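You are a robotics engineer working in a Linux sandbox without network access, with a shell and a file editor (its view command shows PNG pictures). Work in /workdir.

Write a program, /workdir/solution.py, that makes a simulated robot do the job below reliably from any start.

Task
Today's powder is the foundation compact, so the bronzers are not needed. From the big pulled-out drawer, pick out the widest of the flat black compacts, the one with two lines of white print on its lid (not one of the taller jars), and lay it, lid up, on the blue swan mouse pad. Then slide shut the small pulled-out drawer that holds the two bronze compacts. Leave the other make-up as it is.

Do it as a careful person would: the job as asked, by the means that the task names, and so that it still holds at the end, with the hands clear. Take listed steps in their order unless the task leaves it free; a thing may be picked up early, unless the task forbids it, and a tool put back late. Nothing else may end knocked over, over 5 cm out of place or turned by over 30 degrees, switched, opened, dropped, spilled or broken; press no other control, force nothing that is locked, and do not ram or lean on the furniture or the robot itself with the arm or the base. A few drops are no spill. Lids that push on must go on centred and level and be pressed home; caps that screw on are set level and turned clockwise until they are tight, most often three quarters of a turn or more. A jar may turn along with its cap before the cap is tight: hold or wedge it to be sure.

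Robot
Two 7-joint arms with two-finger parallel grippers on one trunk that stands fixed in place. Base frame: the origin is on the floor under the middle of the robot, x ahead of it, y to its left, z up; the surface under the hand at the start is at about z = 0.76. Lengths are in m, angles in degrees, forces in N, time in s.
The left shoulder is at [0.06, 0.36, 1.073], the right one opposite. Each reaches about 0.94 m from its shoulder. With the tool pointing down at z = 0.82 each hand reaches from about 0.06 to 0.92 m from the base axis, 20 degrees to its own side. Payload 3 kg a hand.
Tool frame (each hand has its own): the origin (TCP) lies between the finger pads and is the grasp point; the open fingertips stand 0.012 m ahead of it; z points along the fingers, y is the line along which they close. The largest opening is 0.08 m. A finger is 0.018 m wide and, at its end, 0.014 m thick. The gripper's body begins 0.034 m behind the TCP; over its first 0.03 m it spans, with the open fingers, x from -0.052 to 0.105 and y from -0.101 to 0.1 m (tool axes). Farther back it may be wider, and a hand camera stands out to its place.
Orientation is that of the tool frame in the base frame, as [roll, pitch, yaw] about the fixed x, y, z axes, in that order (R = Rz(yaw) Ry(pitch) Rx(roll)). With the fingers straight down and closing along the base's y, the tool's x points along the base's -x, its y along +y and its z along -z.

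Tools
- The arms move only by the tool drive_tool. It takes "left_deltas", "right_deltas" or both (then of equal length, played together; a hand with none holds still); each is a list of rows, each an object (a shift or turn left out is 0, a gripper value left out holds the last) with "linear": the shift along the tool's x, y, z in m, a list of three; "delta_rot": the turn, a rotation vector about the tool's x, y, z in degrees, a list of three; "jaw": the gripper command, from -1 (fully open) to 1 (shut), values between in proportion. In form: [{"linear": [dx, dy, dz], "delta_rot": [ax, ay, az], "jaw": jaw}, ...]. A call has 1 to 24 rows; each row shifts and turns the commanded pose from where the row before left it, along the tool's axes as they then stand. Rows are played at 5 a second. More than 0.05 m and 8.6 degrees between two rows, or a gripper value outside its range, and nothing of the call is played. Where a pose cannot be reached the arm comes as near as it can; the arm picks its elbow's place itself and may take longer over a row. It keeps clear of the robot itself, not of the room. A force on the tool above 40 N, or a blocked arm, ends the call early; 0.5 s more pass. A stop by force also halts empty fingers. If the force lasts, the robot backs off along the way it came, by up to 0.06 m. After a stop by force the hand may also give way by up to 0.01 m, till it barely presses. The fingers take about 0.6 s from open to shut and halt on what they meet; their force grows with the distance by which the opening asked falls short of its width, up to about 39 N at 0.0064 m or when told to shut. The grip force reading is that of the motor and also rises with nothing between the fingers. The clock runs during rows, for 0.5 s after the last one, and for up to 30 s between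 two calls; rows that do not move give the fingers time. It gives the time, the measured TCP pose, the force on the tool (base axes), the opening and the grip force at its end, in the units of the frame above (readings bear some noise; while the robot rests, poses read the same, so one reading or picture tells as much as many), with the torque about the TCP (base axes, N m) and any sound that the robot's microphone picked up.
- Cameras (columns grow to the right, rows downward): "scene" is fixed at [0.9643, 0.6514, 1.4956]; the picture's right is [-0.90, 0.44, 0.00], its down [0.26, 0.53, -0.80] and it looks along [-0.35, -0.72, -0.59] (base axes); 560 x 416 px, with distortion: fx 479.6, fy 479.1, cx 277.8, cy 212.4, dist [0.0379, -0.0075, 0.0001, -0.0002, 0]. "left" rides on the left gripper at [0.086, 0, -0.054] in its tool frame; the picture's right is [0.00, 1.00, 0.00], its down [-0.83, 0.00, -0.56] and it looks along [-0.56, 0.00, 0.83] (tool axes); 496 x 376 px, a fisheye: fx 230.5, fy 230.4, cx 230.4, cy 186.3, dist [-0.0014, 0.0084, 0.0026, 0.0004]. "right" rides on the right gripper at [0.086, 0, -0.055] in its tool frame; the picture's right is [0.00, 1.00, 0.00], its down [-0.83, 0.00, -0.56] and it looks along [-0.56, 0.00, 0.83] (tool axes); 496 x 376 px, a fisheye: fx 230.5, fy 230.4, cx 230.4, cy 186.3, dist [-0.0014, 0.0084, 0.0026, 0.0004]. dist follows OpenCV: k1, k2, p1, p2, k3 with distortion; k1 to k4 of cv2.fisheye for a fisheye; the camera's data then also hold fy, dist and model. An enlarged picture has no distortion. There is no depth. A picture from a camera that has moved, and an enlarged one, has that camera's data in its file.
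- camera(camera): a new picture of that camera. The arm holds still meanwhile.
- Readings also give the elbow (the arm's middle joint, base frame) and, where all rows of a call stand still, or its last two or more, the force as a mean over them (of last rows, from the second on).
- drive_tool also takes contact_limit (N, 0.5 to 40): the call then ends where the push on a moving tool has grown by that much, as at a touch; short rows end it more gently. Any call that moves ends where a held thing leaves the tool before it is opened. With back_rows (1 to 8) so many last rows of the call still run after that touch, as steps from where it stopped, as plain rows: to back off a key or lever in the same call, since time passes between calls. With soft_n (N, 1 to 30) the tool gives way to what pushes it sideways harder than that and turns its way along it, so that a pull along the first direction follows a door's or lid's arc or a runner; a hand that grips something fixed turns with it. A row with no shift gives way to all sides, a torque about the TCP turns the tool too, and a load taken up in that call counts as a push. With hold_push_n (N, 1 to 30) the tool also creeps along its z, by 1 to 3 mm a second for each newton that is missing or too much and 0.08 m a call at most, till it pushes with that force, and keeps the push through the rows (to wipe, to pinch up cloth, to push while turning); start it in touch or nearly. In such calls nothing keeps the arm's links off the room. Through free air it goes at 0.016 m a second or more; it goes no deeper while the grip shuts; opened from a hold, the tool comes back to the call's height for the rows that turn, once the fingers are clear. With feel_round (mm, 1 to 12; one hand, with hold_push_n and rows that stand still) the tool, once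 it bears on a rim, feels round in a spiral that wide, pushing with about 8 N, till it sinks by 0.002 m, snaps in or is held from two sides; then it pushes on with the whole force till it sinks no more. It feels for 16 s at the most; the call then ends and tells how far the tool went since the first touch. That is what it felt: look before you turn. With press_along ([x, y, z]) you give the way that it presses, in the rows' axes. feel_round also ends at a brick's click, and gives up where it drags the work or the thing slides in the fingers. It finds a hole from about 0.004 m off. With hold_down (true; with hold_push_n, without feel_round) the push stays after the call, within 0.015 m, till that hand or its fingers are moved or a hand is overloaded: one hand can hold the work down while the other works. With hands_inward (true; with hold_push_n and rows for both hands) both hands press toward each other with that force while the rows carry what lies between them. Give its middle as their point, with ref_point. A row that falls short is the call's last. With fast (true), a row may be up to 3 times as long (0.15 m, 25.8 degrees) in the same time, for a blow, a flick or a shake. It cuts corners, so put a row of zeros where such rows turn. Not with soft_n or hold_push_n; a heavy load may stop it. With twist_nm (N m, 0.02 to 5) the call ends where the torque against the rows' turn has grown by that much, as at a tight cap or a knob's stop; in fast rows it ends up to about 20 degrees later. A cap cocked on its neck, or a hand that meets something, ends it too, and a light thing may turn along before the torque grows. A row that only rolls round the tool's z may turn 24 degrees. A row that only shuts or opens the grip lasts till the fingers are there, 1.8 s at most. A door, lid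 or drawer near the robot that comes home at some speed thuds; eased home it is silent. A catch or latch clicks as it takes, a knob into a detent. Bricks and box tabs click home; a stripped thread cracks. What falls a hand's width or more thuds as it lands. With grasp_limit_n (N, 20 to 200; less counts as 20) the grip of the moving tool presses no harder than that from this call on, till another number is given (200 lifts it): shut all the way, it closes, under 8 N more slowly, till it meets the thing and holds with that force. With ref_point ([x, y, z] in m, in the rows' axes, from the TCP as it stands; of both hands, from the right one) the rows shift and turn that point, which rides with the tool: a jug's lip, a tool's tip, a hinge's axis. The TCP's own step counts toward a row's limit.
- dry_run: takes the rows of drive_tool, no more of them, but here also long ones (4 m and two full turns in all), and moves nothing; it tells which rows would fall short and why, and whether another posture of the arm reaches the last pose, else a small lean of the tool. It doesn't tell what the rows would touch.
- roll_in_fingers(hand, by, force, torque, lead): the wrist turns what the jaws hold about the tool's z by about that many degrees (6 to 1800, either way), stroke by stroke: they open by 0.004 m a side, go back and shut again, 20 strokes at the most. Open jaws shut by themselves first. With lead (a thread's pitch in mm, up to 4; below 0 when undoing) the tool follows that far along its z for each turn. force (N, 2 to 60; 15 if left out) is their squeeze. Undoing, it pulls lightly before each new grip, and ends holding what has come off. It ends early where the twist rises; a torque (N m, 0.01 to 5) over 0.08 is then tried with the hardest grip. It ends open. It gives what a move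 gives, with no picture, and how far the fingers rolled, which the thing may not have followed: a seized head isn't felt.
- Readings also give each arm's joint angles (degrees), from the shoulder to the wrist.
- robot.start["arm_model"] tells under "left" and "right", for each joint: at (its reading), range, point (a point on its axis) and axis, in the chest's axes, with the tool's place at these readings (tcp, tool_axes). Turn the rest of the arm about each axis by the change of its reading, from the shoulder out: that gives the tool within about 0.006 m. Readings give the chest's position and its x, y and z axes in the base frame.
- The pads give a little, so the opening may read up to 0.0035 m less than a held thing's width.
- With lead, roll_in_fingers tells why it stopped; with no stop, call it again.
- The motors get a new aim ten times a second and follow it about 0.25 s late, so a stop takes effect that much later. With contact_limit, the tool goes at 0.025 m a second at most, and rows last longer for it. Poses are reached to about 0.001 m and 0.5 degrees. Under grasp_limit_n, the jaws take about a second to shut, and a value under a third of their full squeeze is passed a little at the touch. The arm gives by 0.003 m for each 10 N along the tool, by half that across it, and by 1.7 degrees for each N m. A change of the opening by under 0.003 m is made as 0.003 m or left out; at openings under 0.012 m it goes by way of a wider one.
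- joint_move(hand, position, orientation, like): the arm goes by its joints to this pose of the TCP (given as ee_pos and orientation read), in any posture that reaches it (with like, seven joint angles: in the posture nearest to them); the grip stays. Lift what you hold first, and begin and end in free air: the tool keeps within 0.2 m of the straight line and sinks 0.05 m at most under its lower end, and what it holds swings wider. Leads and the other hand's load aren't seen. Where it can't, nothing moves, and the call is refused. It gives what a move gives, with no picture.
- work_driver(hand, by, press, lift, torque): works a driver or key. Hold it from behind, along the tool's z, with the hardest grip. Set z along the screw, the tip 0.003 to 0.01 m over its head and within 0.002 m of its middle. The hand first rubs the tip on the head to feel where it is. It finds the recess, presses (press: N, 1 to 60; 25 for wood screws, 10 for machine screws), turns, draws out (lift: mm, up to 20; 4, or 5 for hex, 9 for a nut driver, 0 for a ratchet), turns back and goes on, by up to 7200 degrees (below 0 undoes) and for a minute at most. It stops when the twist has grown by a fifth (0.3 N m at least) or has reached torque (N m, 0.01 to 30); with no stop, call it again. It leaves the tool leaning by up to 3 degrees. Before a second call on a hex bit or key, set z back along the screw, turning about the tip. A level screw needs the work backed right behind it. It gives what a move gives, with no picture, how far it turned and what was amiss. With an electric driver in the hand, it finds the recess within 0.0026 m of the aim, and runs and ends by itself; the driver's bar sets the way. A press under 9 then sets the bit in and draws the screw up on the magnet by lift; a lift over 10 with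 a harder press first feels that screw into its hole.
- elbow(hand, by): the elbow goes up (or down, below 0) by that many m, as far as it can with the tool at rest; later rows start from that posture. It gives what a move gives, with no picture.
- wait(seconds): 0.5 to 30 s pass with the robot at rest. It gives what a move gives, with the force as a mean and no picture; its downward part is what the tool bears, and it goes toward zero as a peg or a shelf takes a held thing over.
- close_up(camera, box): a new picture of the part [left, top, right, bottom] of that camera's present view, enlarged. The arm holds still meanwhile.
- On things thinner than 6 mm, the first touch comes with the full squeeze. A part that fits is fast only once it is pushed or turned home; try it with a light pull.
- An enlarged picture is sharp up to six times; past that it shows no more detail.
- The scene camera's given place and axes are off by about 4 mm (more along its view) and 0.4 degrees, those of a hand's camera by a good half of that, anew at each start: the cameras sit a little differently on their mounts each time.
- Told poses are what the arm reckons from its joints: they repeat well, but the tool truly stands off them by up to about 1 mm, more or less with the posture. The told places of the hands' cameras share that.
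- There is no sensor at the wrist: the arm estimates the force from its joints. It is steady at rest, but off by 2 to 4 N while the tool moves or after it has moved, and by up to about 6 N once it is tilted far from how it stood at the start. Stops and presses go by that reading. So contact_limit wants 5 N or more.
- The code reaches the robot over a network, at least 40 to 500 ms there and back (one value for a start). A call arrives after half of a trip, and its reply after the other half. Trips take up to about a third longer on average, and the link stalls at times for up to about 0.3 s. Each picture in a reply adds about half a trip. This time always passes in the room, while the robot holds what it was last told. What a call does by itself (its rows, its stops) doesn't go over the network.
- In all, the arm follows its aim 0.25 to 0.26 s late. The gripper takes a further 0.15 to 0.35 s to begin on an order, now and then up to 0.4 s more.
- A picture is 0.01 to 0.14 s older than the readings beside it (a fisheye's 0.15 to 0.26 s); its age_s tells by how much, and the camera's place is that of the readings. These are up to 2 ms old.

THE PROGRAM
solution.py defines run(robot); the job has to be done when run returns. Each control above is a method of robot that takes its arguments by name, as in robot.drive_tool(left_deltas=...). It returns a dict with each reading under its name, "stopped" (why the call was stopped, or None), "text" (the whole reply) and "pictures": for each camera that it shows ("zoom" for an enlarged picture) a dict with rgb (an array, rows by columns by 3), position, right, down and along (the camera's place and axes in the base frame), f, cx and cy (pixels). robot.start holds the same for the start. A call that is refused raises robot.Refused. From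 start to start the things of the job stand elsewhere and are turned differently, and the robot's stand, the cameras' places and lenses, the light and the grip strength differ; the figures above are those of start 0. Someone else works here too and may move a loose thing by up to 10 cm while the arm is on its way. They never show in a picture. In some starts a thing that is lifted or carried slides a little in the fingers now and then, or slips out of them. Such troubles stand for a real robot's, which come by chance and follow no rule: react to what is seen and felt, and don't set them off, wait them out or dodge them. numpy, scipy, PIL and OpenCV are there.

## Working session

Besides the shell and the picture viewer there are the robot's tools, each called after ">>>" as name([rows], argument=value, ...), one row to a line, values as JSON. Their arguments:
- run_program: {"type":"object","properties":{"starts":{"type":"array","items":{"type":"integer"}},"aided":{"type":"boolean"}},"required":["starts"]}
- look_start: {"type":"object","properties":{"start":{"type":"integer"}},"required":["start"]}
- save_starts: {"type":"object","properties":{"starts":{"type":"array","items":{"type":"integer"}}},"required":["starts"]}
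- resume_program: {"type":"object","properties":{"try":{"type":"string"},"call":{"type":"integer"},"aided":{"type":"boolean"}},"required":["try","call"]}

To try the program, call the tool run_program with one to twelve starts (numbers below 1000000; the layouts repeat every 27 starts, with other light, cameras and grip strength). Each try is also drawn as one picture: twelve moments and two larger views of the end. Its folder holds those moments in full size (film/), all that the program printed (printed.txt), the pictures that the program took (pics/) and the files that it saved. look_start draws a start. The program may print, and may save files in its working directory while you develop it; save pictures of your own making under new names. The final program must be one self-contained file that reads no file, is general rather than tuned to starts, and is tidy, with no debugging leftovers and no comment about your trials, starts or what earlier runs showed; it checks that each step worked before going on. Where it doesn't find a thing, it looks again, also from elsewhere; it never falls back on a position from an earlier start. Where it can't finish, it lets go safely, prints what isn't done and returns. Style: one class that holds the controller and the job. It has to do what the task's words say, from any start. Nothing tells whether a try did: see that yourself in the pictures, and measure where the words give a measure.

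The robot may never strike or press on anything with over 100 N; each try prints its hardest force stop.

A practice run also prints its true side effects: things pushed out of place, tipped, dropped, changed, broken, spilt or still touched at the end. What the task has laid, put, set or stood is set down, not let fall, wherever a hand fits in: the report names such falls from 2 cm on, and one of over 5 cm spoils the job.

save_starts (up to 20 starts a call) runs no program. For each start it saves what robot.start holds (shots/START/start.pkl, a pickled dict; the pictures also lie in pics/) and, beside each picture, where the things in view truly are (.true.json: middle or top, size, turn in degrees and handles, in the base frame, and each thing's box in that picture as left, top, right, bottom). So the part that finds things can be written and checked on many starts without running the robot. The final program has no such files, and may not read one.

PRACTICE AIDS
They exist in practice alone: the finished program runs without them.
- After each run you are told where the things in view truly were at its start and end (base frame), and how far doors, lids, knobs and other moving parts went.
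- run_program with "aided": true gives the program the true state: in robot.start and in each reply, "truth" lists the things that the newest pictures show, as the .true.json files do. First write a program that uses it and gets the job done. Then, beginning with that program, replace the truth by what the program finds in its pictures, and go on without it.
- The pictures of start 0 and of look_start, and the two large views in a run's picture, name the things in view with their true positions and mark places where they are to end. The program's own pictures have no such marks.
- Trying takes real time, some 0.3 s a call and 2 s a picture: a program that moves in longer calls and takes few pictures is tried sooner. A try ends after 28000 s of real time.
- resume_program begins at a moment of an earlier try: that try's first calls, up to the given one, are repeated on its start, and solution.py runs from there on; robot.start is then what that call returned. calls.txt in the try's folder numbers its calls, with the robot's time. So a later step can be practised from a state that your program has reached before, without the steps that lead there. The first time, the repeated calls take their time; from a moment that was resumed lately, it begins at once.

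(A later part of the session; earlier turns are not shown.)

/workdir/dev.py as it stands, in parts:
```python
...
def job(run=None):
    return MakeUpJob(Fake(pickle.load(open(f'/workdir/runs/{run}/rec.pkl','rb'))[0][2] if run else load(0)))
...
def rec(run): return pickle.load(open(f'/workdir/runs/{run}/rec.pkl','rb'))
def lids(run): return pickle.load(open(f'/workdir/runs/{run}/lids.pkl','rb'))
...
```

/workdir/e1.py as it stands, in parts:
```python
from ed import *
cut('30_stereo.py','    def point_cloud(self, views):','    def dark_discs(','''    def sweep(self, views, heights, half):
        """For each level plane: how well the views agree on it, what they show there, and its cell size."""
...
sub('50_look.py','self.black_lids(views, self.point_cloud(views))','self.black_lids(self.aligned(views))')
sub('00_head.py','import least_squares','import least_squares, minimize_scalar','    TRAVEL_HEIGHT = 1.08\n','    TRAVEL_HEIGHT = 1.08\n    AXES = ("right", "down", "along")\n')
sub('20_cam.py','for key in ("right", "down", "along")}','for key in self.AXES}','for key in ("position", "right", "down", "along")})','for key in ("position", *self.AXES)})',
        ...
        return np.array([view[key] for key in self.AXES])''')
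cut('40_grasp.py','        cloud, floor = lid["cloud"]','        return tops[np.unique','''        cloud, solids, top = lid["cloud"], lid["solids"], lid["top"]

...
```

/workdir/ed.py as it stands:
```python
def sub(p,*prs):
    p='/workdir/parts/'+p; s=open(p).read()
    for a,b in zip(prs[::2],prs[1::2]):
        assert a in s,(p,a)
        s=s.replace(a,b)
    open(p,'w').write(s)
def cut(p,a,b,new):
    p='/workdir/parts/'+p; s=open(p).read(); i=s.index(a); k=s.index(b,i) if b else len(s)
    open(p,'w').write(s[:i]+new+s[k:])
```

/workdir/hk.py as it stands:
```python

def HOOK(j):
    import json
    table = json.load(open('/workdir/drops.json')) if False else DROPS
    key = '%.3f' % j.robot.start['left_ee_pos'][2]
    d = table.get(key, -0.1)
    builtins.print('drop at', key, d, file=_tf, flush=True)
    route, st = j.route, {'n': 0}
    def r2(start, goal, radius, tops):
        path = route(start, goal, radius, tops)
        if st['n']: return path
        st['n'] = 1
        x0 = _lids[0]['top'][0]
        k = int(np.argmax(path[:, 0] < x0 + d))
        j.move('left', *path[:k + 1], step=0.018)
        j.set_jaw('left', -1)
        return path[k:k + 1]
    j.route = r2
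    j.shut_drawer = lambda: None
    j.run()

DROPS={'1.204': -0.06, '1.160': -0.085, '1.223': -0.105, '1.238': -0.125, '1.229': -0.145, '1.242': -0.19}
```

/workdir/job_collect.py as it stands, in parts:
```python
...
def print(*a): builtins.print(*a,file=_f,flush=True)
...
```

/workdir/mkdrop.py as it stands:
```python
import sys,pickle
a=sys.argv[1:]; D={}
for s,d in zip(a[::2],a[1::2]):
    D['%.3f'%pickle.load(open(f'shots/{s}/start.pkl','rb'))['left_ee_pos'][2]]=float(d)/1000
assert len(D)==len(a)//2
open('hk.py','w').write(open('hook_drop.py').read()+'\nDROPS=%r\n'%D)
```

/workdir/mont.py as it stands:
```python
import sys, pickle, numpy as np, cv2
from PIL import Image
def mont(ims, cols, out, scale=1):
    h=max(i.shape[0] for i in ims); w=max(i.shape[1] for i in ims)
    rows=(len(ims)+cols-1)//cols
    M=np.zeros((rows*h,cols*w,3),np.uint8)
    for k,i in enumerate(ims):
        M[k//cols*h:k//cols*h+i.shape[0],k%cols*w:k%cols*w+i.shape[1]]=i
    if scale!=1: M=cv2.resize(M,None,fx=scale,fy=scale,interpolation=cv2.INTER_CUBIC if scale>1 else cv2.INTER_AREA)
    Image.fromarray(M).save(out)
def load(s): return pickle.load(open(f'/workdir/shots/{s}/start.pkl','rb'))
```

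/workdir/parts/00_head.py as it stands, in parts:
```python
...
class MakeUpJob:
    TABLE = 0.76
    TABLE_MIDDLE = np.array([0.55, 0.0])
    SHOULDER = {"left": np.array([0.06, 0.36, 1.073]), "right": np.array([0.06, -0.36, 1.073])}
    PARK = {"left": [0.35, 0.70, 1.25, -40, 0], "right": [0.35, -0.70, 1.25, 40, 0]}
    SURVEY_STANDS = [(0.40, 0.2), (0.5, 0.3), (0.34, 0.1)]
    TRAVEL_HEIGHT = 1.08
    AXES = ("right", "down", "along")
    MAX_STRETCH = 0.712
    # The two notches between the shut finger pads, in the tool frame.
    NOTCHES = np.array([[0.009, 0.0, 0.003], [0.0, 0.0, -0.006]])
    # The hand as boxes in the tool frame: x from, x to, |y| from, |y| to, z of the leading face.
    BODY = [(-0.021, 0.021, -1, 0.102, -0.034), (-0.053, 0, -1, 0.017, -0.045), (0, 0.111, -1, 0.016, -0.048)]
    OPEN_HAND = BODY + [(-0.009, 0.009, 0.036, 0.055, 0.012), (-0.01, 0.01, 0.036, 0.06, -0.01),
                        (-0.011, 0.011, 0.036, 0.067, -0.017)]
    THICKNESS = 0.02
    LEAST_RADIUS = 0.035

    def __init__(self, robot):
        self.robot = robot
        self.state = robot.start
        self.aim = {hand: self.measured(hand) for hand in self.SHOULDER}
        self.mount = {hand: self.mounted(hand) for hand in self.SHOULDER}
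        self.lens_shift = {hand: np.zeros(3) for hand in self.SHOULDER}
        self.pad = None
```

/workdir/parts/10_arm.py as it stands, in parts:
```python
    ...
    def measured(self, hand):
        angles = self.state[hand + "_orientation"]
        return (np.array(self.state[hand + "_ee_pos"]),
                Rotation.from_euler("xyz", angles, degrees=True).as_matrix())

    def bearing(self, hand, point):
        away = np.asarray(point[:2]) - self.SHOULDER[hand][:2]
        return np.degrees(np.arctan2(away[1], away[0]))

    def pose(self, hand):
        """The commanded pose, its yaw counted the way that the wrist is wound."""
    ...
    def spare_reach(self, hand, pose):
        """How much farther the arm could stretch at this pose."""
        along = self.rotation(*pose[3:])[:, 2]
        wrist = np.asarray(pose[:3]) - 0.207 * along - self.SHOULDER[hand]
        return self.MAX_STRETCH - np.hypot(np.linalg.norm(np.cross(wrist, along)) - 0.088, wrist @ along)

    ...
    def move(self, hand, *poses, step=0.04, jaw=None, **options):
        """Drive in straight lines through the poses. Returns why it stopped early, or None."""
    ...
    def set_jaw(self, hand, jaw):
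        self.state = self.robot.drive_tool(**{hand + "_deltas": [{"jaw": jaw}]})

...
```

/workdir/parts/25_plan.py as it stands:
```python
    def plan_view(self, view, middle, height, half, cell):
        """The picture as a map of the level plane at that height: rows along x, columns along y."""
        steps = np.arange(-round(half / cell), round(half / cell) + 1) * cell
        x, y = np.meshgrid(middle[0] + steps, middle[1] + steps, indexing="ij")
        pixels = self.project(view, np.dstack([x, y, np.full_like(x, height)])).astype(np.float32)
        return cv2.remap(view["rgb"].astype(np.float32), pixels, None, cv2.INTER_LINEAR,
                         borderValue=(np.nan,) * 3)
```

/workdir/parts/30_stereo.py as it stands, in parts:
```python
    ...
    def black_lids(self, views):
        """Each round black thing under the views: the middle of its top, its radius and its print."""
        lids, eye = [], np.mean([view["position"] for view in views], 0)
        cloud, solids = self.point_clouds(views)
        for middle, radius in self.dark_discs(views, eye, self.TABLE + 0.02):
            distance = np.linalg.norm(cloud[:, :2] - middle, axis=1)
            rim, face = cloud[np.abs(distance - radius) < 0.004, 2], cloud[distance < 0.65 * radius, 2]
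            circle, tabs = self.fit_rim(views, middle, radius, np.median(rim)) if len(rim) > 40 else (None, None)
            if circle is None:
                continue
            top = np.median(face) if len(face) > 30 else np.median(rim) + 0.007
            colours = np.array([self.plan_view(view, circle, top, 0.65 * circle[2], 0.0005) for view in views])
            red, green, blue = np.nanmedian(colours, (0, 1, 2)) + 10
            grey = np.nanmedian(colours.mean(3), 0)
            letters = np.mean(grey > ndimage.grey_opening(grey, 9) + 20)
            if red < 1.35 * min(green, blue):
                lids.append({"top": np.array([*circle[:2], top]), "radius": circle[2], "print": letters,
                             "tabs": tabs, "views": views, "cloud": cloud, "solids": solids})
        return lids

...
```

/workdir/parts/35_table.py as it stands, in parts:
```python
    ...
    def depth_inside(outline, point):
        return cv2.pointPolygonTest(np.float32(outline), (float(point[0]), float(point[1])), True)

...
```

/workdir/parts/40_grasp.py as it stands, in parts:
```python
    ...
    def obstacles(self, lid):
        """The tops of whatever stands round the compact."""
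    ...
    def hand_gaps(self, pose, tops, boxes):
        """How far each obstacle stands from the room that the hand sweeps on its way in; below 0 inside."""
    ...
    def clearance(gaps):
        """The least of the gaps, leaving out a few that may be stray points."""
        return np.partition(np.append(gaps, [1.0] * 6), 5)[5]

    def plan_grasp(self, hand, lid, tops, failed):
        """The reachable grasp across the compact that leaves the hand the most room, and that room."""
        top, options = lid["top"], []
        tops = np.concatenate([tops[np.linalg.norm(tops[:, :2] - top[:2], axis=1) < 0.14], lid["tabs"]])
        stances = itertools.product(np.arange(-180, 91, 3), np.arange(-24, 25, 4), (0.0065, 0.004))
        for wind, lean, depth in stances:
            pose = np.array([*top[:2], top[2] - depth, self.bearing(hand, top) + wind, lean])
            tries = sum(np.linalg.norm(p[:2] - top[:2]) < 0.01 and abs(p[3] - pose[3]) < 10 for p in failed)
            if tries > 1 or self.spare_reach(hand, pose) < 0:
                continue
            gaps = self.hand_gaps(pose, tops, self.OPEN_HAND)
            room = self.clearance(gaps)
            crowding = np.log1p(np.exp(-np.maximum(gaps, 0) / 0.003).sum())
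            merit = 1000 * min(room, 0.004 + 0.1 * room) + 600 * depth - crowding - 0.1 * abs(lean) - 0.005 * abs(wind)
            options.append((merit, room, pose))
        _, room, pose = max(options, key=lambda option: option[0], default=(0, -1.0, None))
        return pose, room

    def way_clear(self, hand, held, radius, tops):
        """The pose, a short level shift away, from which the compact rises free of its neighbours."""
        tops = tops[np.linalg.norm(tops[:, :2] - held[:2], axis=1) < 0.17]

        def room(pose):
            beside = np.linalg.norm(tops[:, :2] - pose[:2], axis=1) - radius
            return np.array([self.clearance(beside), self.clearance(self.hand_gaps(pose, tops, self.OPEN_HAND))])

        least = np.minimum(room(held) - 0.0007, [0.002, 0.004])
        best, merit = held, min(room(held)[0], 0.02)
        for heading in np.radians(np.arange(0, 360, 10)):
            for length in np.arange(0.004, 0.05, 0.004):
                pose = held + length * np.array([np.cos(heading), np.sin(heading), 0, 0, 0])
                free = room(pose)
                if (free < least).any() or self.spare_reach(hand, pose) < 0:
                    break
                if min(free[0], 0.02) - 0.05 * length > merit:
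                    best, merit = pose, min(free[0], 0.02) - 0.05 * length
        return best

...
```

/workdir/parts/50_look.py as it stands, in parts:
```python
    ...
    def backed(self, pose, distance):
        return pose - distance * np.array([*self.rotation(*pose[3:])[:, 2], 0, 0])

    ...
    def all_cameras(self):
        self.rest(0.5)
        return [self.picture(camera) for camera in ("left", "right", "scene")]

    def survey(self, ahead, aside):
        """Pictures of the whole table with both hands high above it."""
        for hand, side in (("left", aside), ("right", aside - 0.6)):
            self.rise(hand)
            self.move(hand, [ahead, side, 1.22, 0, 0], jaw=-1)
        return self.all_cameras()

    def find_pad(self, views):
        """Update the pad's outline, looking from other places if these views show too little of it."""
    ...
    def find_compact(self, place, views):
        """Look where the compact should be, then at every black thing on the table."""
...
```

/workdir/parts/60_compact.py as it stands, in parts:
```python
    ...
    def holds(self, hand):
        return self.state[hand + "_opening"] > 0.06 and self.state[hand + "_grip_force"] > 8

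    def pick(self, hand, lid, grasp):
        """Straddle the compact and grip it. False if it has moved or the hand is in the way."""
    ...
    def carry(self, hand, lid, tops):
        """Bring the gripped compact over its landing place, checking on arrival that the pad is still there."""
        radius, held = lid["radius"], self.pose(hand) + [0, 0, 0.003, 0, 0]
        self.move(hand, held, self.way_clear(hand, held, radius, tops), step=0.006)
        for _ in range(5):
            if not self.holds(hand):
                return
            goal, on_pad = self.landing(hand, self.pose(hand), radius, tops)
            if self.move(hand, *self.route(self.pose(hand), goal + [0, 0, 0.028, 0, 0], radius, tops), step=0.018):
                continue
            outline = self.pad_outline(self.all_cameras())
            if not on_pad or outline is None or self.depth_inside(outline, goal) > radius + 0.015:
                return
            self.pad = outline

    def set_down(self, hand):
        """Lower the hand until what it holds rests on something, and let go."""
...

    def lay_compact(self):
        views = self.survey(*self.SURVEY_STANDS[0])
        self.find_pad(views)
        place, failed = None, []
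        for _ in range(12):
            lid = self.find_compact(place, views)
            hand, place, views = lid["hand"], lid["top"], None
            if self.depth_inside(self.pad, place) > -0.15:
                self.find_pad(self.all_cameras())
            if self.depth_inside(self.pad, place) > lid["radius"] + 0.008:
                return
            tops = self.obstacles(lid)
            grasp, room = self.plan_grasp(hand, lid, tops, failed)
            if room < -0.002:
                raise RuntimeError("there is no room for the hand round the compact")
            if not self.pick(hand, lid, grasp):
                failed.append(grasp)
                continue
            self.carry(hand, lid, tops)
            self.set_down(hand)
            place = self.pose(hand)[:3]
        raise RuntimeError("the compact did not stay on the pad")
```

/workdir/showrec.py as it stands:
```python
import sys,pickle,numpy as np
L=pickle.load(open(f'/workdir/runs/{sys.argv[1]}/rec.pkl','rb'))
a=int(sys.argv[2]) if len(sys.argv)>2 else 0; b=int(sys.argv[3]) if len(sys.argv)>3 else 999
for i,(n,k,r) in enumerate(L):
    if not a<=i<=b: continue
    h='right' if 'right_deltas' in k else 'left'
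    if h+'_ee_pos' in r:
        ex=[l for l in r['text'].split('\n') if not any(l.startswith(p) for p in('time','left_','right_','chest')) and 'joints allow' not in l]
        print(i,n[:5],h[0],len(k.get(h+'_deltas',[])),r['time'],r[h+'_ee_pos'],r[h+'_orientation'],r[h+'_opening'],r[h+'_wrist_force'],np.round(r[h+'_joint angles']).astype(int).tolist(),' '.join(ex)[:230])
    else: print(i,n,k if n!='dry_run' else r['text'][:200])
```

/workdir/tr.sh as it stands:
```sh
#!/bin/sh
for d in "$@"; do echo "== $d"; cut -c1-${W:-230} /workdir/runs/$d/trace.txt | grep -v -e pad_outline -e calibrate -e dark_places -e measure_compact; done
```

View /workdir/v/a.png

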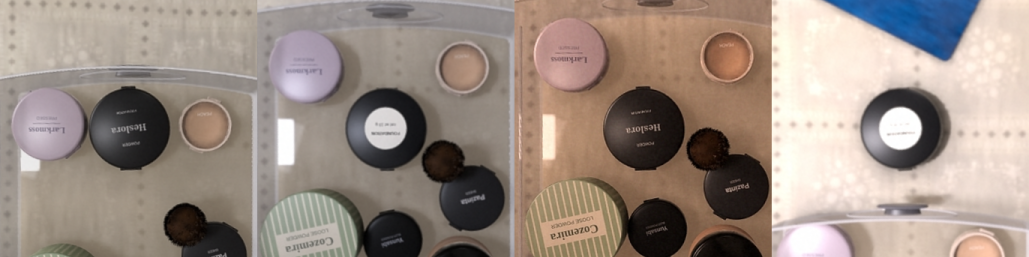

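```bash
cd /workdir && cat > e2.py <<'E'
from ed import *
sub('00_head.py','''    THICKNESS = 0.02
''','''    SHUT_HAND = BODY + [(-0.009, 0.009, -1, 0.015, 0.012), (-0.011, 0.011, -1, 0.027, -0.017)]
    THICKNESS = 0.02
''')
sub('30_stereo.py','''            red, green, blue = np.nanmedian(colours, (0, 1, 2)) + 10
            grey = np.nanmedian(colours.mean(3), 0)
            letters = np.mean(grey > ndimage.grey_opening(grey, 9) + 20)
            if red < 1.35 * min(green, blue):
                lids.append({"top": np.array([*circle[:2], top]), "radius": circle[2], "print": letters,
''','''            red, green, blue = np.nanmedian(colours, (0, 1, 2)) + 10
            grey = np.nanmin(colours.mean(3), 0)
            labelled = np.mean(grey > 2 * np.percentile(grey, 30) + 40) > 0.25
            if red < 1.35 * min(green, blue):
                lids.append({"top": np.array([*circle[:2], top]), "radius": circle[2], "lid up": not labelled,
''','"""Each round black thing under the views: the middle of its top, its radius and its print."""',
'"""Each round black thing under the views; one that shows a broad white label lies on its lid."""')
sub('40_grasp.py','def plan_grasp(self, hand, lid, tops, failed):','def plan_grasp(self, hand, lid, tops, leans, failed):',
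'np.arange(-180, 91, 3), np.arange(-24, 25, 4), (0.0065, 0.004))','np.arange(-180, 91, 3), leans, (0.0065, 0.004))',
'def way_clear(self, hand, held, radius, tops):','def way_clear(self, hand, held, radius, tops, boxes):',
'self.clearance(self.hand_gaps(pose, tops, self.OPEN_HAND))])','self.clearance(self.hand_gaps(pose, tops, boxes))])')
sub('60_compact.py','self.way_clear(hand, held, radius, tops)','self.way_clear(hand, held, radius, tops, self.OPEN_HAND)')
cut('60_compact.py','    def lay_compact(self):',None,'''    def drag(self, hand, lid, tops):
        """Press the shut fingertips on the compact and draw it out to where there is more room."""
        def room(pose):
            return min(self.clearance(self.hand_gaps(pose, tops, self.SHUT_HAND)), self.spare_reach(hand, pose), 0.01)

        poses = [self.backed(np.array([*lid["top"], self.bearing(hand, lid["top"]) + wind, lean]), 0.012)
                 for lean in (0, 10, -10, 20, -20) for wind in np.arange(-180, 91, 10)]
        start = max(poses, key=room)
        if room(start) < 0:
            raise RuntimeError("there is no room for the hand at the compact")
        shift = self.way_clear(hand, start, lid["radius"], tops, self.SHUT_HAND) - start
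        self.move(hand, [*start[:2], self.TRAVEL_HEIGHT, *start[3:]], start + [0, 0, 0.06, 0, 0], jaw=1)
        self.move(hand, start - [0, 0, 0.008, 0, 0], step=0.004, contact_limit=6)
        self.move(hand, self.pose(hand) + shift, step=0.004, hold_push_n=6)
        self.aim[hand] = self.measured(hand)

    def turn_over(self, hand, lid, tops):
        """Turn the gripped compact over on the pad in two quarter turns, standing it on its edge between."""
        held, radius = self.pose(hand), lid["radius"]
        standing = np.array([*self.pad.mean(0), self.TABLE + 0.004 + radius])

        def room(yaw):
            return min(min(self.clearance(self.hand_gaps(np.array([*standing, yaw, lean]), tops, self.OPEN_HAND))
                           for lean in (70, -36)), 0.02)

        inward = -90 if hand == "left" else 90
        yaw = max(inward + np.array([0, 15, -15, 30, -30]), key=room)
        ahead = np.array([np.cos(np.radians(yaw)), np.sin(np.radians(yaw)), 0])
        off_middle = held[2] - (lid["top"][2] - self.THICKNESS / 2)
        above = standing - off_middle * ahead + [0, 0, 0.025]
        self.move(hand, held + [0, 0, 0.05, 0, 0], [*above, yaw, held[4]], [*above, yaw, held[4] + 90], step=0.015)
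        if not self.holds(hand):
            return
        self.set_down(hand)
        swing = [self.backed(np.array([*standing, yaw, lean]), 0.012) for lean in np.linspace(70, -36, 22)]
        self.move(hand, *swing)
        self.move(hand, self.backed(swing[-1], -0.007), step=0.003, contact_limit=5)
        self.set_jaw(hand, 1)
        if self.holds(hand):
            lifted = self.pose(hand) + [0, 0, 0.015, 0, 0]
            self.move(hand, lifted, lifted + [0, 0, 0, 0, 80], step=0.01)

    def lay_compact(self):
        views = self.survey(*self.SURVEY_STANDS[0])
        self.find_pad(views)
        place, failed = None, []
        for _ in range(12):
            lid = self.find_compact(place, views)
            hand, place, views = lid["hand"], lid["top"], None
            if self.depth_inside(self.pad, place) > -0.15:
                self.find_pad(self.all_cameras())
            on_pad = self.depth_inside(self.pad, place) > lid["radius"] + 0.008
            if on_pad and lid["lid up"]:
                return
            tops = self.obstacles(lid)
            grasp, room = self.plan_grasp(hand, lid, tops, [-20] if on_pad else np.arange(-24, 25, 4), failed)
            if room < 0.001:
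                self.drag(hand, lid, tops)
            elif self.pick(hand, lid, grasp):
                (self.turn_over if on_pad else self.carry)(hand, lid, tops)
                self.set_down(hand)
                place = self.pose(hand)[:3]
            else:
                failed.append(grasp)
        raise RuntimeError("the compact did not stay on the pad")
''')
E
python3 e2.py
cat > t5.py <<'E'
from dev import *
for run in ['017_start14','017_start16','017_start17','017_start18','015_start3']:
    j=job(run)
    for l in lids(run)[:3]:
        colours=np.array([j.plan_view(v,l['top'],l['top'][2],0.65*l['radius'],0.0005) for v in l['views']])
        grey=np.nanmin(colours.mean(3),0)
        print(run,l['top'],np.round(np.mean(grey>2*np.percentile(grey,30)+40),3),np.percentile(grey,[30,50,75,95]).round())
E
python3 t5.py; python3 mkdrop.py 14 -85 18 -145 12 -150 15 -150 && ./mk.sh hk.py
```

```text
017_start14 [0.77   0.0742 0.7932] 0.035 [26. 32. 44. 78.]
017_start14 [0.6797 0.0744 0.7937] 0.03 [28. 33. 45. 79.]
017_start16 [0.721  0.2251 0.7936] 0.033 [21. 28. 40. 73.]
017_start16 [0.6854 0.2247 0.7936] 0.471 [ 29.  62. 186. 195.]
017_start16 [0.342  0.1182 0.785 ] 0.474 [ 28.  72. 183. 207.]
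017_start17 [0.7696 0.0754 0.7928] 0.022 [16. 22. 29. 52.]
017_start17 [0.7447 0.0684 0.7939] 0.027 [19. 24. 32. 57.]
017_start17 [0.4161 0.0275 0.784 ] 0.025 [21. 25. 33. 60.]
017_start18 [0.7205 0.0238 0.7932] 0.054 [ 31.  42.  61. 104.]
017_start18 [0.5067 0.024  0.7806] 0.484 [ 47. 104. 254. 255.]
017_start18 [0.3152 0.0133 0.784 ] 0.484 [ 45. 104. 253. 255.]
015_start3 [0.7686 0.0238 0.7923] 0.016 [20. 24. 32. 55.]
015_start3 [0.7685 0.0239 0.7924] 0.019 [20. 25. 33. 54.]
015_start3 [0.7684 0.0239 0.7933] 0.027 [21. 26. 34. 64.]
```

>>> run_program(starts=[14,18,15], aided=true)

```text
start 14: the program ran to its end; ended at 194 s after 113 calls; force stops 0; side effects: none; picture: runs/018_start14/film.png
truly, at the start (base frame, m): large black compact middle [0.768, 0.075, 0.778], turned -88.0 degrees; swan mouse pad top [0.433, -0.29, 0.764], turned 99.0 degrees; upper narrow unit middle drawer middle [0.902, -0.156, 1.008], slid to 0.15 (shut 0.0, open 0.176); little peach compact lid middle [0.674, 0.147, 0.783], turned to -0.0 degrees (shut 0.0, open 115.0); little peach compact middle [0.675, 0.147, 0.776], turned -110.0 degrees; lilac compact lid middle [0.674, -0.001, 0.788], turned to -0.0 degrees (shut 0.0, open 115.0); kabuki brush middle [0.762, 0.127, 0.801], turned -90.0 degrees; lilac compact middle [0.674, -0.001, 0.778], turned -50.0 degrees; large black compact lid middle [0.768, 0.075, 0.788], turned to -0.0 degrees (shut 0.0, open 115.0); sunny bronzer compact lid middle [0.878, -0.127, 1.011], turned to -0.0 degrees (shut 0.0, open 115.0)
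truly, at the end (base frame, m): large black compact middle [0.431, -0.297, 0.769], turned -89.0 degrees; swan mouse pad top [0.434, -0.29, 0.764], turned 100.0 degrees; upper narrow unit middle drawer middle [0.902, -0.156, 1.008], slid to 0.15 (shut 0.0, open 0.176)
truly, parts that move: upper narrow unit middle drawer slides from 0 (shut) to 176 (open) mm: 150 at the start, 150 to 150 on the way, 150 at the end; little peach compact lid turns from 0 (shut) to 115 (open) degrees: -0 at the start, -0 to -0 on the way, -0 at the end; lilac compact lid turns from 0 (shut) to 115 (open) degrees: -0 at the start, -0 to -0 on the way, -0 at the end; large black compact lid turns from 0 (shut) to 115 (open) degrees: -0 at the start, -0 to 0.1 on the way, -0 at the end; sunny bronzer compact lid turns from 0 (shut) to 115 (open) degrees: -0 at the start, -0 to -0 on the way, -0 at the end; grey compact lid turns from 0 (shut) to 115 (open) degrees: -0 at the start, -0 to -0 on the way, -0 at the end; large unit bottom drawer slides from 0 (shut) to 306 (open) mm: 301 at the start, 298.6 to 301.1 on the way, 299.3 at the end; small black compact lid turns from 0 (shut) to 115 (open) degrees: -0 at the start, -0 to -0 on the way, -0 at the end

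start 18: the program ran to its end; ended at 221 s after 137 calls; force stops 2, the hardest at 50 N; side effects: none; picture: runs/018_start18/film.png
truly, at the start (base frame, m): large black compact middle [0.718, 0.025, 0.778], turned -88.0 degrees; swan mouse pad top [0.314, 0.015, 0.764], turned -118.0 degrees; upper narrow unit middle drawer middle [0.852, -0.206, 1.008], slid to 0.15 (shut 0.0, open 0.176); stopwatch lanyard middle [0.524, -0.31, 0.762]; whistle middle [0.539, -0.266, 0.769], turned -100.0 degrees; stopwatch middle [0.572, -0.317, 0.769], turned -94.0 degrees; stopwatch lanyard middle [0.533, -0.239, 0.763]; sunny bronzer compact lid middle [0.828, -0.177, 1.011], turned to -0.0 degrees (shut 0.0, open 115.0); sunny bronzer compact middle [0.828, -0.177, 1.001], turned -78.0 degrees; knotted lanyard hank middle [0.568, -0.232, 0.767], turned -98.0 degrees
truly, at the end (base frame, m): large black compact middle [0.314, 0.009, 0.77], turned 103.0 degrees; swan mouse pad top [0.315, 0.025, 0.764], turned -117.0 degrees; upper narrow unit middle drawer middle [0.852, -0.206, 1.008], slid to 0.15 (shut 0.0, open 0.176)
truly, parts that move: upper narrow unit middle drawer slides from 0 (shut) to 176 (open) mm: 150 at the start, 150 to 150 on the way, 150 at the end; sunny bronzer compact lid turns from 0 (shut) to 115 (open) degrees: -0 at the start, -0 to -0 on the way, -0 at the end; little peach compact lid turns from 0 (shut) to 115 (open) degrees: -0 at the start, -0 to -0 on the way, -0 at the end; lilac compact lid turns from 0 (shut) to 115 (open) degrees: -0 at the start, -0 to -0 on the way, -0 at the end; large black compact lid turns from 0 (shut) to 115 (open) degrees: -0 at the start, -0 to -0 on the way, -0 at the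 end; large unit bottom drawer slides from 0 (shut) to 306 (open) mm: 301 at the start, 300.8 to 301 on the way, 300.8 at the end; grey compact lid turns from 0 (shut) to 115 (open) degrees: -0 at the start, -0 to -0 on the way, -0 at the end; small black compact lid turns from 0 (shut) to 115 (open) degrees: -0 at the start, -0 to -0 on the way, -0 at the end

start 15: the program ran to its end; ended at 316 s after 187 calls; force stops 2, the hardest at 40 N; side effects: none; picture: runs/018_start15/film.png
truly, at the start (base frame, m): large black compact middle [0.718, 0.075, 0.778], turned -88.0 degrees; swan mouse pad top [0.333, -0.266, 0.764], turned 173.0 degrees; upper narrow unit middle drawer middle [0.852, -0.156, 1.008], slid to 0.15 (shut 0.0, open 0.176); sunny bronzer compact lid middle [0.828, -0.127, 1.011], turned to -0.0 degrees (shut 0.0, open 115.0); perfume roller cap middle [0.931, 0.018, 1.009], turned 96.0 degrees; sunny bronzer compact middle [0.828, -0.127, 1.001], turned -78.0 degrees; perfume roller cap middle [0.937, -0.007, 1.009], turned 87.0 degrees; kabuki brush middle [0.712, 0.127, 0.801], turned -90.0 degrees; perfume roller middle [0.965, 0.021, 1.009], turned 96.0 degrees; little peach compact lid middle [0.624, 0.147, 0.783], turned to -0.0 degrees (shut 0.0, open 115.0); lipstick middle [0.95, -0.108, 1.058], turned -95.0 degrees; large black compact lid middle [0.718, 0.075, 0.788], turned to -0.0 degrees (shut 0.0, open 115.0); perfume roller middle [0.971, -0.009, 1.009], turned 87.0 degrees; little peach compact middle [0.625, 0.147, 0.776], turned -110.0 degrees; lilac compact lid middle [0.624, -0.001, 0.788], turned to -0.0 degrees (shut 0.0, open 115.0); large unit bottom drawer middle [0.754, 0.08, 0.789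], slid to 0.301 (shut 0.0, open 0.306)
truly, at the end (base frame, m): large black compact middle [0.333, -0.262, 0.803], turned 88.0 degrees; swan mouse pad top [0.334, -0.266, 0.764], turned 173.0 degrees; upper narrow unit middle drawer middle [0.852, -0.156, 1.008], slid to 0.15 (shut 0.0, open 0.176); large black compact lid middle [0.323, -0.262, 0.803], turned to 0.0 degrees (shut 0.0, open 115.0); swan mouse pad middle [0.334, -0.266, 0.762], turned 174.0 degrees; stopwatch lanyard middle [0.524, -0.26, 0.762]; stopwatch lanyard middle [0.529, -0.252, 0.763]; whistle middle [0.539, -0.215, 0.769], turned -100.0 degrees; stopwatch lanyard middle [0.533, -0.189, 0.763]; stopwatch middle [0.572, -0.267, 0.769], turned -93.0 degrees; knotted lanyard hank middle [0.568, -0.182, 0.767], turned -98.0 degrees; lilac compact lid middle [0.624, -0.001, 0.788], turned to -0.0 degrees (shut 0.0, open 115.0); lilac compact middle [0.624, -0.001, 0.778], turned -50.0 degrees
truly, parts that move: upper narrow unit middle drawer slides from 0 (shut) to 176 (open) mm: 150 at the start, 150 to 150 on the way, 150 at the end; sunny bronzer compact lid turns from 0 (shut) to 115 (open) degrees: -0 at the start, -0 to -0 on the way, -0 at the end; little peach compact lid turns from 0 (shut) to 115 (open) degrees: -0 at the start, -0 to -0 on the way, -0 at the end; large black compact lid turns from 0 (shut) to 115 (open) degrees: -0 at the start, -0 to -0 on the way, 0 at the end; lilac compact lid turns from 0 (shut) to 115 (open) degrees: -0 at the start, -0 to -0 on the way, -0 at the end; large unit bottom drawer slides from 0 (shut) to 306 (open) mm: 301 at the start, 300.8 to 301.1 on the way, 300.8 at the end; amber bronzer compact lid turns from 0 (shut) to 115 (open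) degrees: -0 at the start, -0 to -0 on the way, -0 at the end; grey compact lid turns from 0 (shut) to 115 (open) degrees: -0 at the start, -0 to -0 on the way, -0 at the end
Not done: lay the compact on the mouse pad; shut the bronzers' drawer (the box must be [left, top, right, bottom]).
```

```bash
cd /workdir && python3 ev.py 018_start{14,18,15}; cat runs/018_start18/calls.txt | sed -n '1,3p'; python3 showrec.py 018_start18 96 125 | cut -c1-260
```

```text
018_start14 114 
   34l hold  tcp[-2, -1, 787] c[0, -1, 778] t0
   37l free  tcp[-83, 0, 866] c[-83, 0, 778] t0
   56l free  the force on the tool c tcp[-80, -1, 799] c[-31, -1, 778] t0
   85l hold  tcp[-8, 3, 785] c[-6, 2, 778] t0
   94l hold  the force on the tool c tcp[-339, -371, 776] c[-337, -372, 770] t0
   95l free  tcp[-339, -371, 776] c[-337, -372, 769] t0
018_start18 138 
   35l hold  tcp[0, -1, 787] c[0, -1, 778] t0
   38l free  tcp[-149, 11, 868] c[-220, 10, 778] t171
   77l hold  tcp[-214, 7, 775] c[-213, 8, 775] t180
   84l hold  the force on the tool c tcp[-402, -13, 779] c[-400, -12, 779] t180
   85l free  tcp[-402, -13, 779] c[-400, -12, 779] t180
   108l hold  tcp[-400, -13, 779] c[-400, -12, 779] t180
   109l hold  the force on the tool p tcp[-403, -8, 827] c[-403, -7, 827] t98
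   110l hold  the force on the tool c tcp[-403, -8, 827] c[-403, -7, 826] t98
   112l hold  the force on the tool c tcp[-403, -9, 828] c[-403, -8, 828] t98
   113l free  tcp[-404, -8, 828] c[-400, -3, 802] t90
   114l free  the force on the tool p tcp[-402, -8, 827] c[-398, 1, 802] t90
   116l hold  tcp[-404, -14, 808] c[-400, 2, 802] t90
   118l hold  the force on the tool c tcp[-403, -15, 796] c[-404, -17, 778] t10
   120l hold  the force on the tool c tcp[-404, -15, 796] c[-404, -17, 778] t10
   121l free  tcp[-404, -14, 796] c[-404, -16, 769] t0
018_start15 187 
   35l hold  tcp[-1, 0, 787] c[0, -1, 778] t0
   38l free  tcp[-151, 3, 867] c[-212, -7, 775] t179
   73l hold  tcp[-209, -8, 775] c[-207, -8, 775] t180
   81l hold  the force on the tool c tcp[-388, -343, 779] c[-387, -343, 779] t180
   82l free  tcp[-388, -343, 779] c[-387, -343, 779] t180
   107r hold  tcp[-388, -343, 779] c[-387, -343, 779] t180
   109r hold  the force on the tool p tcp[-389, -345, 828] c[-389, -345, 827] t97
   110r hold  the force on the tool c tcp[-389, -345, 828] c[-389, -345, 827] t97
   112r hold  the force on the tool c tcp[-389, -344, 828] c[-389, -344, 828] t97
   113r free  tcp[-389, -344, 828] c[-386, -348, 802] t90
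   114r free  the force on the tool p tcp[-389, -346, 829] c[-385, -347, 802] t90
   115r free  OUT 7 at its end (1 is at the shoulder); short by 0.001 m and 4.0 degrees) tcp[-390, -343, 817] c[-385, -347, 802] t90
   118r free  OUT 7 at its end (1 is at the shoulder); short by 0.007 m and 0.0 degrees) tcp[-390, -342, 818] c[-385, -337, 803] t90
   119r free  OUT 7 at its end (1 is at the shoulder); short by 0.037 m and 0.0 degrees) tcp[-390, -342, 818] c[-385, -337, 803] t90
   120r free  OUT 7 at its end (1 is at the shoulder); short by 0.017 m and 7.0 degrees) tcp[-389, -342, 818] c[-385, -337, 803] t90
   123r free  OUT 7 at its end (1 is at the shoulder); short by 0.017 m and 7.0 degrees) tcp[-389, -342, 818] c[-385, -337, 803] t90
   126r free  OUT 7 at its end (1 is at the shoulder); short by 0.016 m and 7.0 degrees) tcp[-389, -342, 818] c[-385, -337, 803] t90
   130r free  OUT  7 at its end (1 is at the shoulder); short by 0.01 m and 1.0 degrees) tcp[-388, -341, 818] c[-385, -337, 803] t90
   131r free  OUT 7 at its end (1 is at the shoulder); short by 0.037 m and 1.0 degrees) tcp[-388, -340, 819] c[-385, -337, 803] t90
   132r free  OUT 7 at its end (1 is at the shoulder); short by 0.033 m and 7.0 degrees) tcp[-388, -340, 819] c[-385, -337, 803] t90
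   138r free  OUT  7 at its end (1 is at the shoulder); short by 0.01 m and 1.0 degrees) tcp[-388, -340, 820] c[-385, -337, 803] t90
   139r free  OUT 7 at its end (1 is at the shoulder); short by 0.037 m and 1.0 degrees) tcp[-388, -340, 820] c[-385, -337, 803] t90
   140r free  OUT 7 at its end (1 is at the shoulder); short by 0.037 m and 6.0 degrees) tcp[-387, -341, 821] c[-385, -337, 803] t90
   143r free  OUT  7 at its end (1 is at the shoulder); short by 0.01 m and 1.0 degrees) tcp[-387, -341, 820] c[-385, -337, 803] t90
   144r free  OUT 7 at its end (1 is at the shoulder); short by 0.037 m and 1.0 degrees) tcp[-387, -341, 821] c[-385, -337, 803] t90
   145r free  OUT 7 at its end (1 is at the shoulder); short by 0.033 m and 7.0 degrees) tcp[-387, -341, 821] c[-385, -337, 803] t90
   149r free  OUT  7 at its end (1 is at the shoulder); short by 0.01 m and 1.0 degrees) tcp[-386, -340, 821] c[-385, -337, 803] t90
   150r free  OUT 7 at its end (1 is at the shoulder); short by 0.037 m and 1.0 degrees) tcp[-386, -341, 821] c[-385, -337, 803] t90
   151r free  OUT 7 at its end (1 is at the shoulder); short by 0.033 m and 7.0 degrees) tcp[-386, -341, 822] c[-385, -337, 803] t90
   152l free  OUT 1 at its end (1 is at the shoulder); short by 0.038 m and 2.0 degrees) tcp[72, -6, 1098] c[-385, -337, 803] t90
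   155l free  OUT 1 at its end (1 is at the shoulder); short by 0.038 m and 1.0 degrees) tcp[73, -7, 1098] c[-385, -337, 803] t90
   158l free  OUT 1 at its end (1 is at the shoulder); short by 0.028 m and 1.0 degrees) tcp[71, -11, 1096] c[-385, -337, 803] t90
   161r free  OUT 7 at its end (1 is at the shoulder); short by 0.008 m and 1.0 degrees) tcp[-386, -341, 822] c[-385, -337, 803] t90
   162r free  OUT 7 at its end (1 is at the shoulder); short by 0.036 m and 1.0 degrees) tcp[-386, -341, 822] c[-385, -337, 803] t90
   163r free  OUT 7 at its end (1 is at the shoulder); short by 0.033 m and 7.0 degrees) tcp[-386, -341, 822] c[-385, -337, 803] t90
   173r free  OUT 7 at its end (1 is at the shoulder); short by 0.008 m and 1.0 degrees) tcp[-386, -341, 822] c[-385, -337, 803] t90
   174r free  OUT 7 at its end (1 is at the shoulder); short by 0.036 m and 1.0 degrees) tcp[-386, -341, 822] c[-385, -337, 803] t90
   175r free  OUT 7 at its end (1 is at the shoulder); short by 0.033 m and 7.0 degrees) tcp[-386, -341, 822] c[-385, -337, 803] t90
   180r free  OUT 7 at its end (1 is at the shoulder); short by 0.008 m and 1.0 degrees) tcp[-385, -342, 823] c[-385, -337, 803] t90
   181r free  OUT 7 at its end (1 is at the shoulder); short by 0.036 m and 1.0 degrees) tcp[-385, -341, 823] c[-385, -337, 803] t90
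   182r free  OUT 7 at its end (1 is at the shoulder); short by 0.035 m and 4.0 degrees) tcp[-382, -340, 824] c[-385, -337, 803] t90
   184r free  OUT 7 at its end (1 is at the shoulder); short by 0.008 m and 2.0 degrees) tcp[-382, -340, 824] c[-385, -337, 803] t90
   185r free  OUT 7 at its end (1 is at the shoulder); short by 0.036 m and 2.0 degrees) tcp[-381, -339, 824] c[-385, -337, 803] t90
   186r free  OUT 7 at its end (1 is at the shoulder); short by 0.033 m and 7.0 degrees) tcp[-381, -340, 824] c[-385, -337, 803] t90
1 1.8 s drive_tool
2 3.4 s wait
3 3.6 s close_up
96 close_up {'camera': 'left', 'box': [151, 20, 368, 237]}
97 wait l 0 157.7 [0.3056, -0.0544, 1.0723] [180.0, -17.0, 126.1] 0.0801 [0.9, -1.4, -1.2] [56, -1, 3, 117, 2, 81, 4] 
98 camera {'camera': 'left'}
99 camera {'camera': 'right'}
100 camera {'camera': 'scene'}
101 drive l 8 160.4 [0.3279, -0.0086, 0.8475] [179.8, -20.2, 120.5] 0.0801 [1.3, -0.2, -1.4] [58, 17, -3, 131, -1, 52, -4] 
102 wait l 0 162.0 [0.3279, -0.0086, 0.8478] [179.8, -20.0, 120.5] 0.0801 [1.2, 0.0, -1.5] [58, 16, -3, 131, -1, 52, -4] 
103 close_up {'camera': 'left', 'box': [149, 104, 312, 267]}
104 drive l 11 165.0 [0.3189, 0.0066, 0.7979] [179.8, -20.1, 120.5] 0.0801 [-0.4, -0.2, -0.5] [57, 21, -3, 134, -1, 44, -4] 
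105 wait l 0 166.6 [0.319, 0.0064, 0.7982] [179.8, -20.0, 120.5] 0.0801 [-0.6, -0.3, -0.8] [57, 21, -3, 134, -1, 44, -4] 
106 drive l 1 167.4 [0.3215, 0.0067, 0.7979] [179.8, -20.0, 120.5] 0.0801 [-0.2, -0.4, -0.3] [57, 22, -3, 134, -1, 45, -4] 
107 drive l 8 169.6 [0.3181, 0.0125, 0.7788] [180.0, -20.0, 120.4] 0.0799 [0.6, 1.5, 1.8] [57, 24, -3, 135, -1, 42, -4] 
108 drive l 1 170.8 [0.3183, 0.0121, 0.7788] [-180.0, -19.9, 120.4] 0.0763 [2.2, -0.8, 2.7] [57, 24, -3, 135, -1, 41, -4] 
109 drive l 23 176.1 [0.3146, 0.0167, 0.8273] [179.0, 61.7, 74.2] 0.0763 [-1.2, -1.9, -1.9] [-10, 23, 46, 150, 99, 43, -169] stops so far: 1, the hardest at 40 N stopped in row 23 (left hand): the force on the tool passed its limit at 40 N (the readings are fr
110 drive l 20 177.2 [0.3148, 0.0168, 0.8269] [-179.8, 61.7, 75.1] 0.0763 [1.0, -2.8, -2.1] [-10, 23, 46, 150, 98, 43, -168] stops so far: 1, the hardest at 40 N stopped in row 2 (left hand): the force on the tool changed by as much as was asked; the commanded
111 drive l 1 178.0 [0.3147, 0.017, 0.8297] [-179.7, 62.2, 75.2] 0.0763 [0.9, -2.6, -2.0] [-11, 23, 46, 150, 98, 44, -168] stops so far: 1, the hardest at 40 N
112 drive l 21 179.1 [0.3145, 0.0164, 0.8282] [-179.7, 62.2, 75.2] 0.0763 [0.9, -3.4, -3.0] [-10, 23, 45, 150, 98, 43, -168] stops so far: 1, the hardest at 40 N stopped in row 3 (left hand): the force on the tool changed by as much as was asked; the commanded
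113 drive l 1 180.4 [0.3143, 0.0167, 0.8281] [-179.6, 62.1, 75.3] 0.0801 [0.7, -2.4, -2.8] [-10, 23, 46, 150, 98, 43, -168] stops so far: 1, the hardest at 40 N
114 drive l 23 181.4 [0.316, 0.0168, 0.8271] [-178.1, 61.6, 76.8] 0.0801 [-1.2, -5.2, 1.7] [-10, 23, 45, 150, 98, 43, -167] stops so far: 2, the hardest at 50 N stopped in row 2 (left hand): the force on the tool passed its limit at 50 N (the readings are from
115 drive l 14 184.8 [0.314, 0.0113, 0.8076] [179.5, -35.3, 75.4] 0.0801 [-0.1, 0.1, -2.8] [73, 23, -11, 131, -24, 55, -24] stops so far: 2, the hardest at 50 N
116 drive l 1 186.5 [0.3137, 0.0107, 0.8076] [179.5, -35.3, 75.4] 0.0758 [-0.4, -0.7, -2.4] [73, 23, -11, 131, -24, 55, -24] stops so far: 2, the hardest at 50 N
117 drive l 13 189.7 [0.314, 0.0103, 0.8221] [179.1, 44.5, 74.2] 0.0758 [0.2, -1.9, -1.6] [6, 17, 40, 148, 100, 28, -157] stops so far: 2, the hardest at 50 N
118 drive l 18 192.6 [0.3147, 0.0103, 0.796] [179.2, 44.4, 74.2] 0.0758 [0.6, -2.1, -0.4] [8, 23, 38, 146, 102, 26, -163] stops so far: 2, the hardest at 50 N stopped in row 11 (left hand): the force on the tool changed by as much as was asked; the commanded p
119 drive l 1 193.3 [0.3143, 0.011, 0.7986] [-179.9, 44.8, 75.3] 0.0758 [1.3, -0.9, -2.2] [8, 22, 38, 146, 102, 27, -162] stops so far: 2, the hardest at 50 N
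120 drive l 11 194.7 [0.3142, 0.0102, 0.7955] [-179.9, 44.2, 75.4] 0.0758 [0.2, -2.4, 1.6] [8, 23, 38, 146, 102, 26, -162] stops so far: 2, the hardest at 50 N stopped in row 4 (left hand): the force on the tool changed by as much as was asked; the commanded p
121 drive l 1 195.7 [0.314, 0.0105, 0.7957] [-179.7, 44.3, 75.2] 0.0801 [0.5, -1.5, 2.8] [8, 23, 38, 146, 102, 26, -162] stops so far: 2, the hardest at 50 N
122 drive l 4 197.1 [0.3208, 0.0382, 0.8228] [-179.6, 44.8, 75.1] 0.0801 [-0.9, -1.6, -0.9] [4, 14, 38, 151, 95, 32, -156] stops so far: 2, the hardest at 50 N
123 drive l 7 199.1 [0.3215, 0.0404, 1.08] [-179.8, 44.5, 75.4] 0.0801 [0.7, -2.3, -0.9] [4, -36, 30, 153, 69, 67, -109] stops so far: 2, the hardest at 50 N
124 drive l 11 201.9 [0.3666, 0.0078, 1.0721] [-179.7, -16.7, 125.7] 0.0801 [1.8, 0.1, -1.1] [-39, -30, 78, 119, 24, 86, -27] stops so far: 2, the hardest at 50 N
125 wait l 0 203.5 [0.3667, 0.008, 1.0721] [-179.6, -16.6, 125.6] 0.0801 [1.3, 0.0, -1.6] [-39, -30, 78, 119, 24, 86, -27] stops so far: 2, the hardest at 50 N
```

```bash
cd /workdir && cat > t6.py <<'E'
from dev import *
def fk(model,q,chest):
    J=model['joints'] if 'joints' in model else None
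    R=np.eye(3); t=np.zeros(3); pts=[]
    for jn,a in zip(J,q):
        p=R@np.array(jn['point'])+t; ax=R@np.array(jn['axis']); pts.append(p+chest)
        Q=Rotation.from_rotvec(ax*(a-jn['at']),degrees=True).as_matrix()
        R=Q@R; t=Q@(t-p)+p
    return np.array(pts), R@np.array(model['tcp'])+t+chest
L=rec('018_start18'); M=L[0][2]['arm_model']['left']; print(M.keys(), [j['range'] for j in M['joints']])
for i in (108,109,115,120):
    r=L[i][2]; P,t=fk(M,r['left_joint angles'],np.array(r['chest position'])); print(i,P[3:].round(3).tolist(),t.round(3))
E
python3 t6.py; W=140 ./tr.sh 018_start14 | grep -v black_lids; python3 showrec.py 018_start14 55 58 | cut -c1-200
```

```text
== 018_start14
drop at 1.160 -0.085
26 29.5 plan_grasp [[0.77, 0.0739, 0.7868, -48.9456, 0.0],0.0055]
29 45.0 lid_shift [-0.0032, 0.0008]
34 54.4 pick True
34 54.4 way_clear [0.7479, 0.0596, 0.7898, -48.9456, 0.0]
35 56.3 landing [[0.428, -0.2946, 0.779, -48.9456, 0.0],True]
42 62.1 carry None
43 63.1 set_down None
54 77.9 plan_grasp [[0.6873, 0.0744, 0.7868, 29.5182, -24.0],-0.0001]
54 77.9 way_clear [0.7109, 0.0785, 0.8053, -184.4818, 0.0]
57 94.1 drag None
77 120.2 plan_grasp [[0.7628, 0.0765, 0.7866, -54.9712, 0.0],0.0056]
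80 135.3 lid_shift [-0.0032, 0.0008]
85 144.3 pick True
85 144.3 way_clear [0.7511, 0.0623, 0.7896, -54.9712, 0.0]
86 145.9 landing [[0.428, -0.2946, 0.779, -54.9712, 0.0],True]
93 159.8 carry None
95 163.9 set_down None
shift {left:[0.0038, 0.0007, -0.0023],right:[0.0017, -0.0002, 0.0022]}
55 drive l 9 88.0 [0.6878, 0.0747, 0.8645] [179.9, 0.0, -4.6] 0.0 [0.9, -0.9, -3.0] [30, 39, -7, 94, 6, 48, -164] 
56 drive l 18 92.4 [0.6876, 0.0742, 0.7994] [180.0, 0.0, -4.6] 0.0 [0.2, 0.0, -0.5] [29, 46, -5, 92, 6, 42, -163] stopped in row 18 (left hand): the force on the tool changed by as much as was asked; 
57 drive l 6 94.1 [0.7114, 0.0772, 0.799] [179.9, -0.3, -4.7] 0.0 [-4.1, 0.5, 6.4] [28, 49, -5, 86, 5, 45, -164] 
58 drive l 5 95.7 [0.7116, 0.0788, 0.8346] [180.0, 0.2, -4.6] 0.0 [-0.1, 0.0, -1.2] [27, 45, -5, 87, 4, 48, -164] Traceback (most recent call last):
  File "/workdir/t6.py", line 10, in <module>
    L=rec('018_start18'); M=L[0][2]['arm_model']['left']; print(M.keys(), [j['range'] for j in M['joints']])
                                                                                               ~^^^^^^^^^^
KeyError: 'joints'
```

```bash
cd /workdir && cat > t7.py <<'E'
from dev import *
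L=rec('018_start14')
for i in range(52,62):
    r=L[i][2]; c=[t for t in r.get('truth') or [] if t['name']=='large black compact']
    print(i,L[i][0],r.get('time'),r.get('left_ee_pos'),c and (c[0]['centre'],c[0].get('tilt')), [l for l in r['text'].split('\n') if 'sound' in l or 'heard' in l])
print(L[56][2]['text'][-500:])
M=L[0][2]['arm_model']['left']; print({k:(v if k!='x' else 0) for k,v in M.items()})
E
python3 t7.py
```

```text
52 drive_tool 76.3 [0.5708, 0.0679, 1.0728] ([0.685, 0.075, 0.778], 0) []
53 wait 77.9 [0.5713, 0.0678, 1.0724] ([0.685, 0.075, 0.778], 0) []
54 close_up None None ([0.685, 0.075, 0.778], 0) []
55 drive_tool 88.0 [0.6878, 0.0747, 0.8645] ([0.685, 0.075, 0.778], 0) []
56 drive_tool 92.4 [0.6876, 0.0742, 0.7994] ([0.737, 0.074, 0.778], 0) []
57 drive_tool 94.1 [0.7114, 0.0772, 0.799] ([0.761, 0.077, 0.778], 0) []
58 drive_tool 95.7 [0.7116, 0.0788, 0.8346] ([0.761, 0.077, 0.778], 0) []
59 drive_tool 97.7 [0.7133, 0.0784, 1.076] ([0.761, 0.077, 0.778], 0) []
60 drive_tool 98.8 [0.6362, 0.1282, 1.0687] ([0.761, 0.077, 0.778], 0) []
61 wait 100.4 [0.6361, 0.1287, 1.0689] ([0.761, 0.077, 0.778], 0) []
nt: [0.01, 0.11, -0.04]
right_opening: 0.0801
right_grip_force: 0.1
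right_joint angles: [3.3, -28.4, -40.4, 112.8, -17.9, 89.5, -73.1]
right_elbow: [-0.0321, -0.419, 1.3811]
left joints allow a turn about the tool's z of: [70.0, -310.0]
chest position: [0.0001, 0.0, 1.0731]
chest axes: [[1.0, 0.0, 0.0], [0.0, 1.0, 0.0], [0.0, 0.0, 1.0]]
stopped in row 18 (left hand): the force on the tool changed by as much as was asked; the commanded pose now lies on the row's line, as far along as the tool got
{'at': [19.24, -5.11, 5.94, 111.3, 0.55, 73.77, 24.99], 'range': [[-164.0, 164.0], [-99.0, 99.0], [-164.0, 164.0], [6.0, 174.0], [-164.0, 164.0], [-33.0, 179.0], [-209.0, 119.0]], 'point': [[0.06, 0.36, 0.0], [0.06, 0.36, 0.0], [0.0334, 0.3693, 0.3147], [0.1078, 0.3343, 0.3221], [0.4625, 0.1679, 0.294], [0.4625, 0.1679, 0.294], [0.5422, 0.1307, 0.187]], 'axis': [[0.0, 0.0, -1.0], [0.3296, 0.9441, 0.0], [0.0841, -0.0294, -0.996], [0.4252, 0.9051, 0.0092], [-0.8702, 0.4059, 0.2793], [0.4228, 0.9062, 0.0], [-0.0001, 0.0, 1.0]], 'slides': [False, False, False, False, False, False, False], 'tcp': [0.5423, 0.1307, 0.087], 'tool_axes': [[-1.0, 0.0003, -0.0001], [0.0003, 1.0, 0.0], [0.0001, 0.0, -1.0]]}
```

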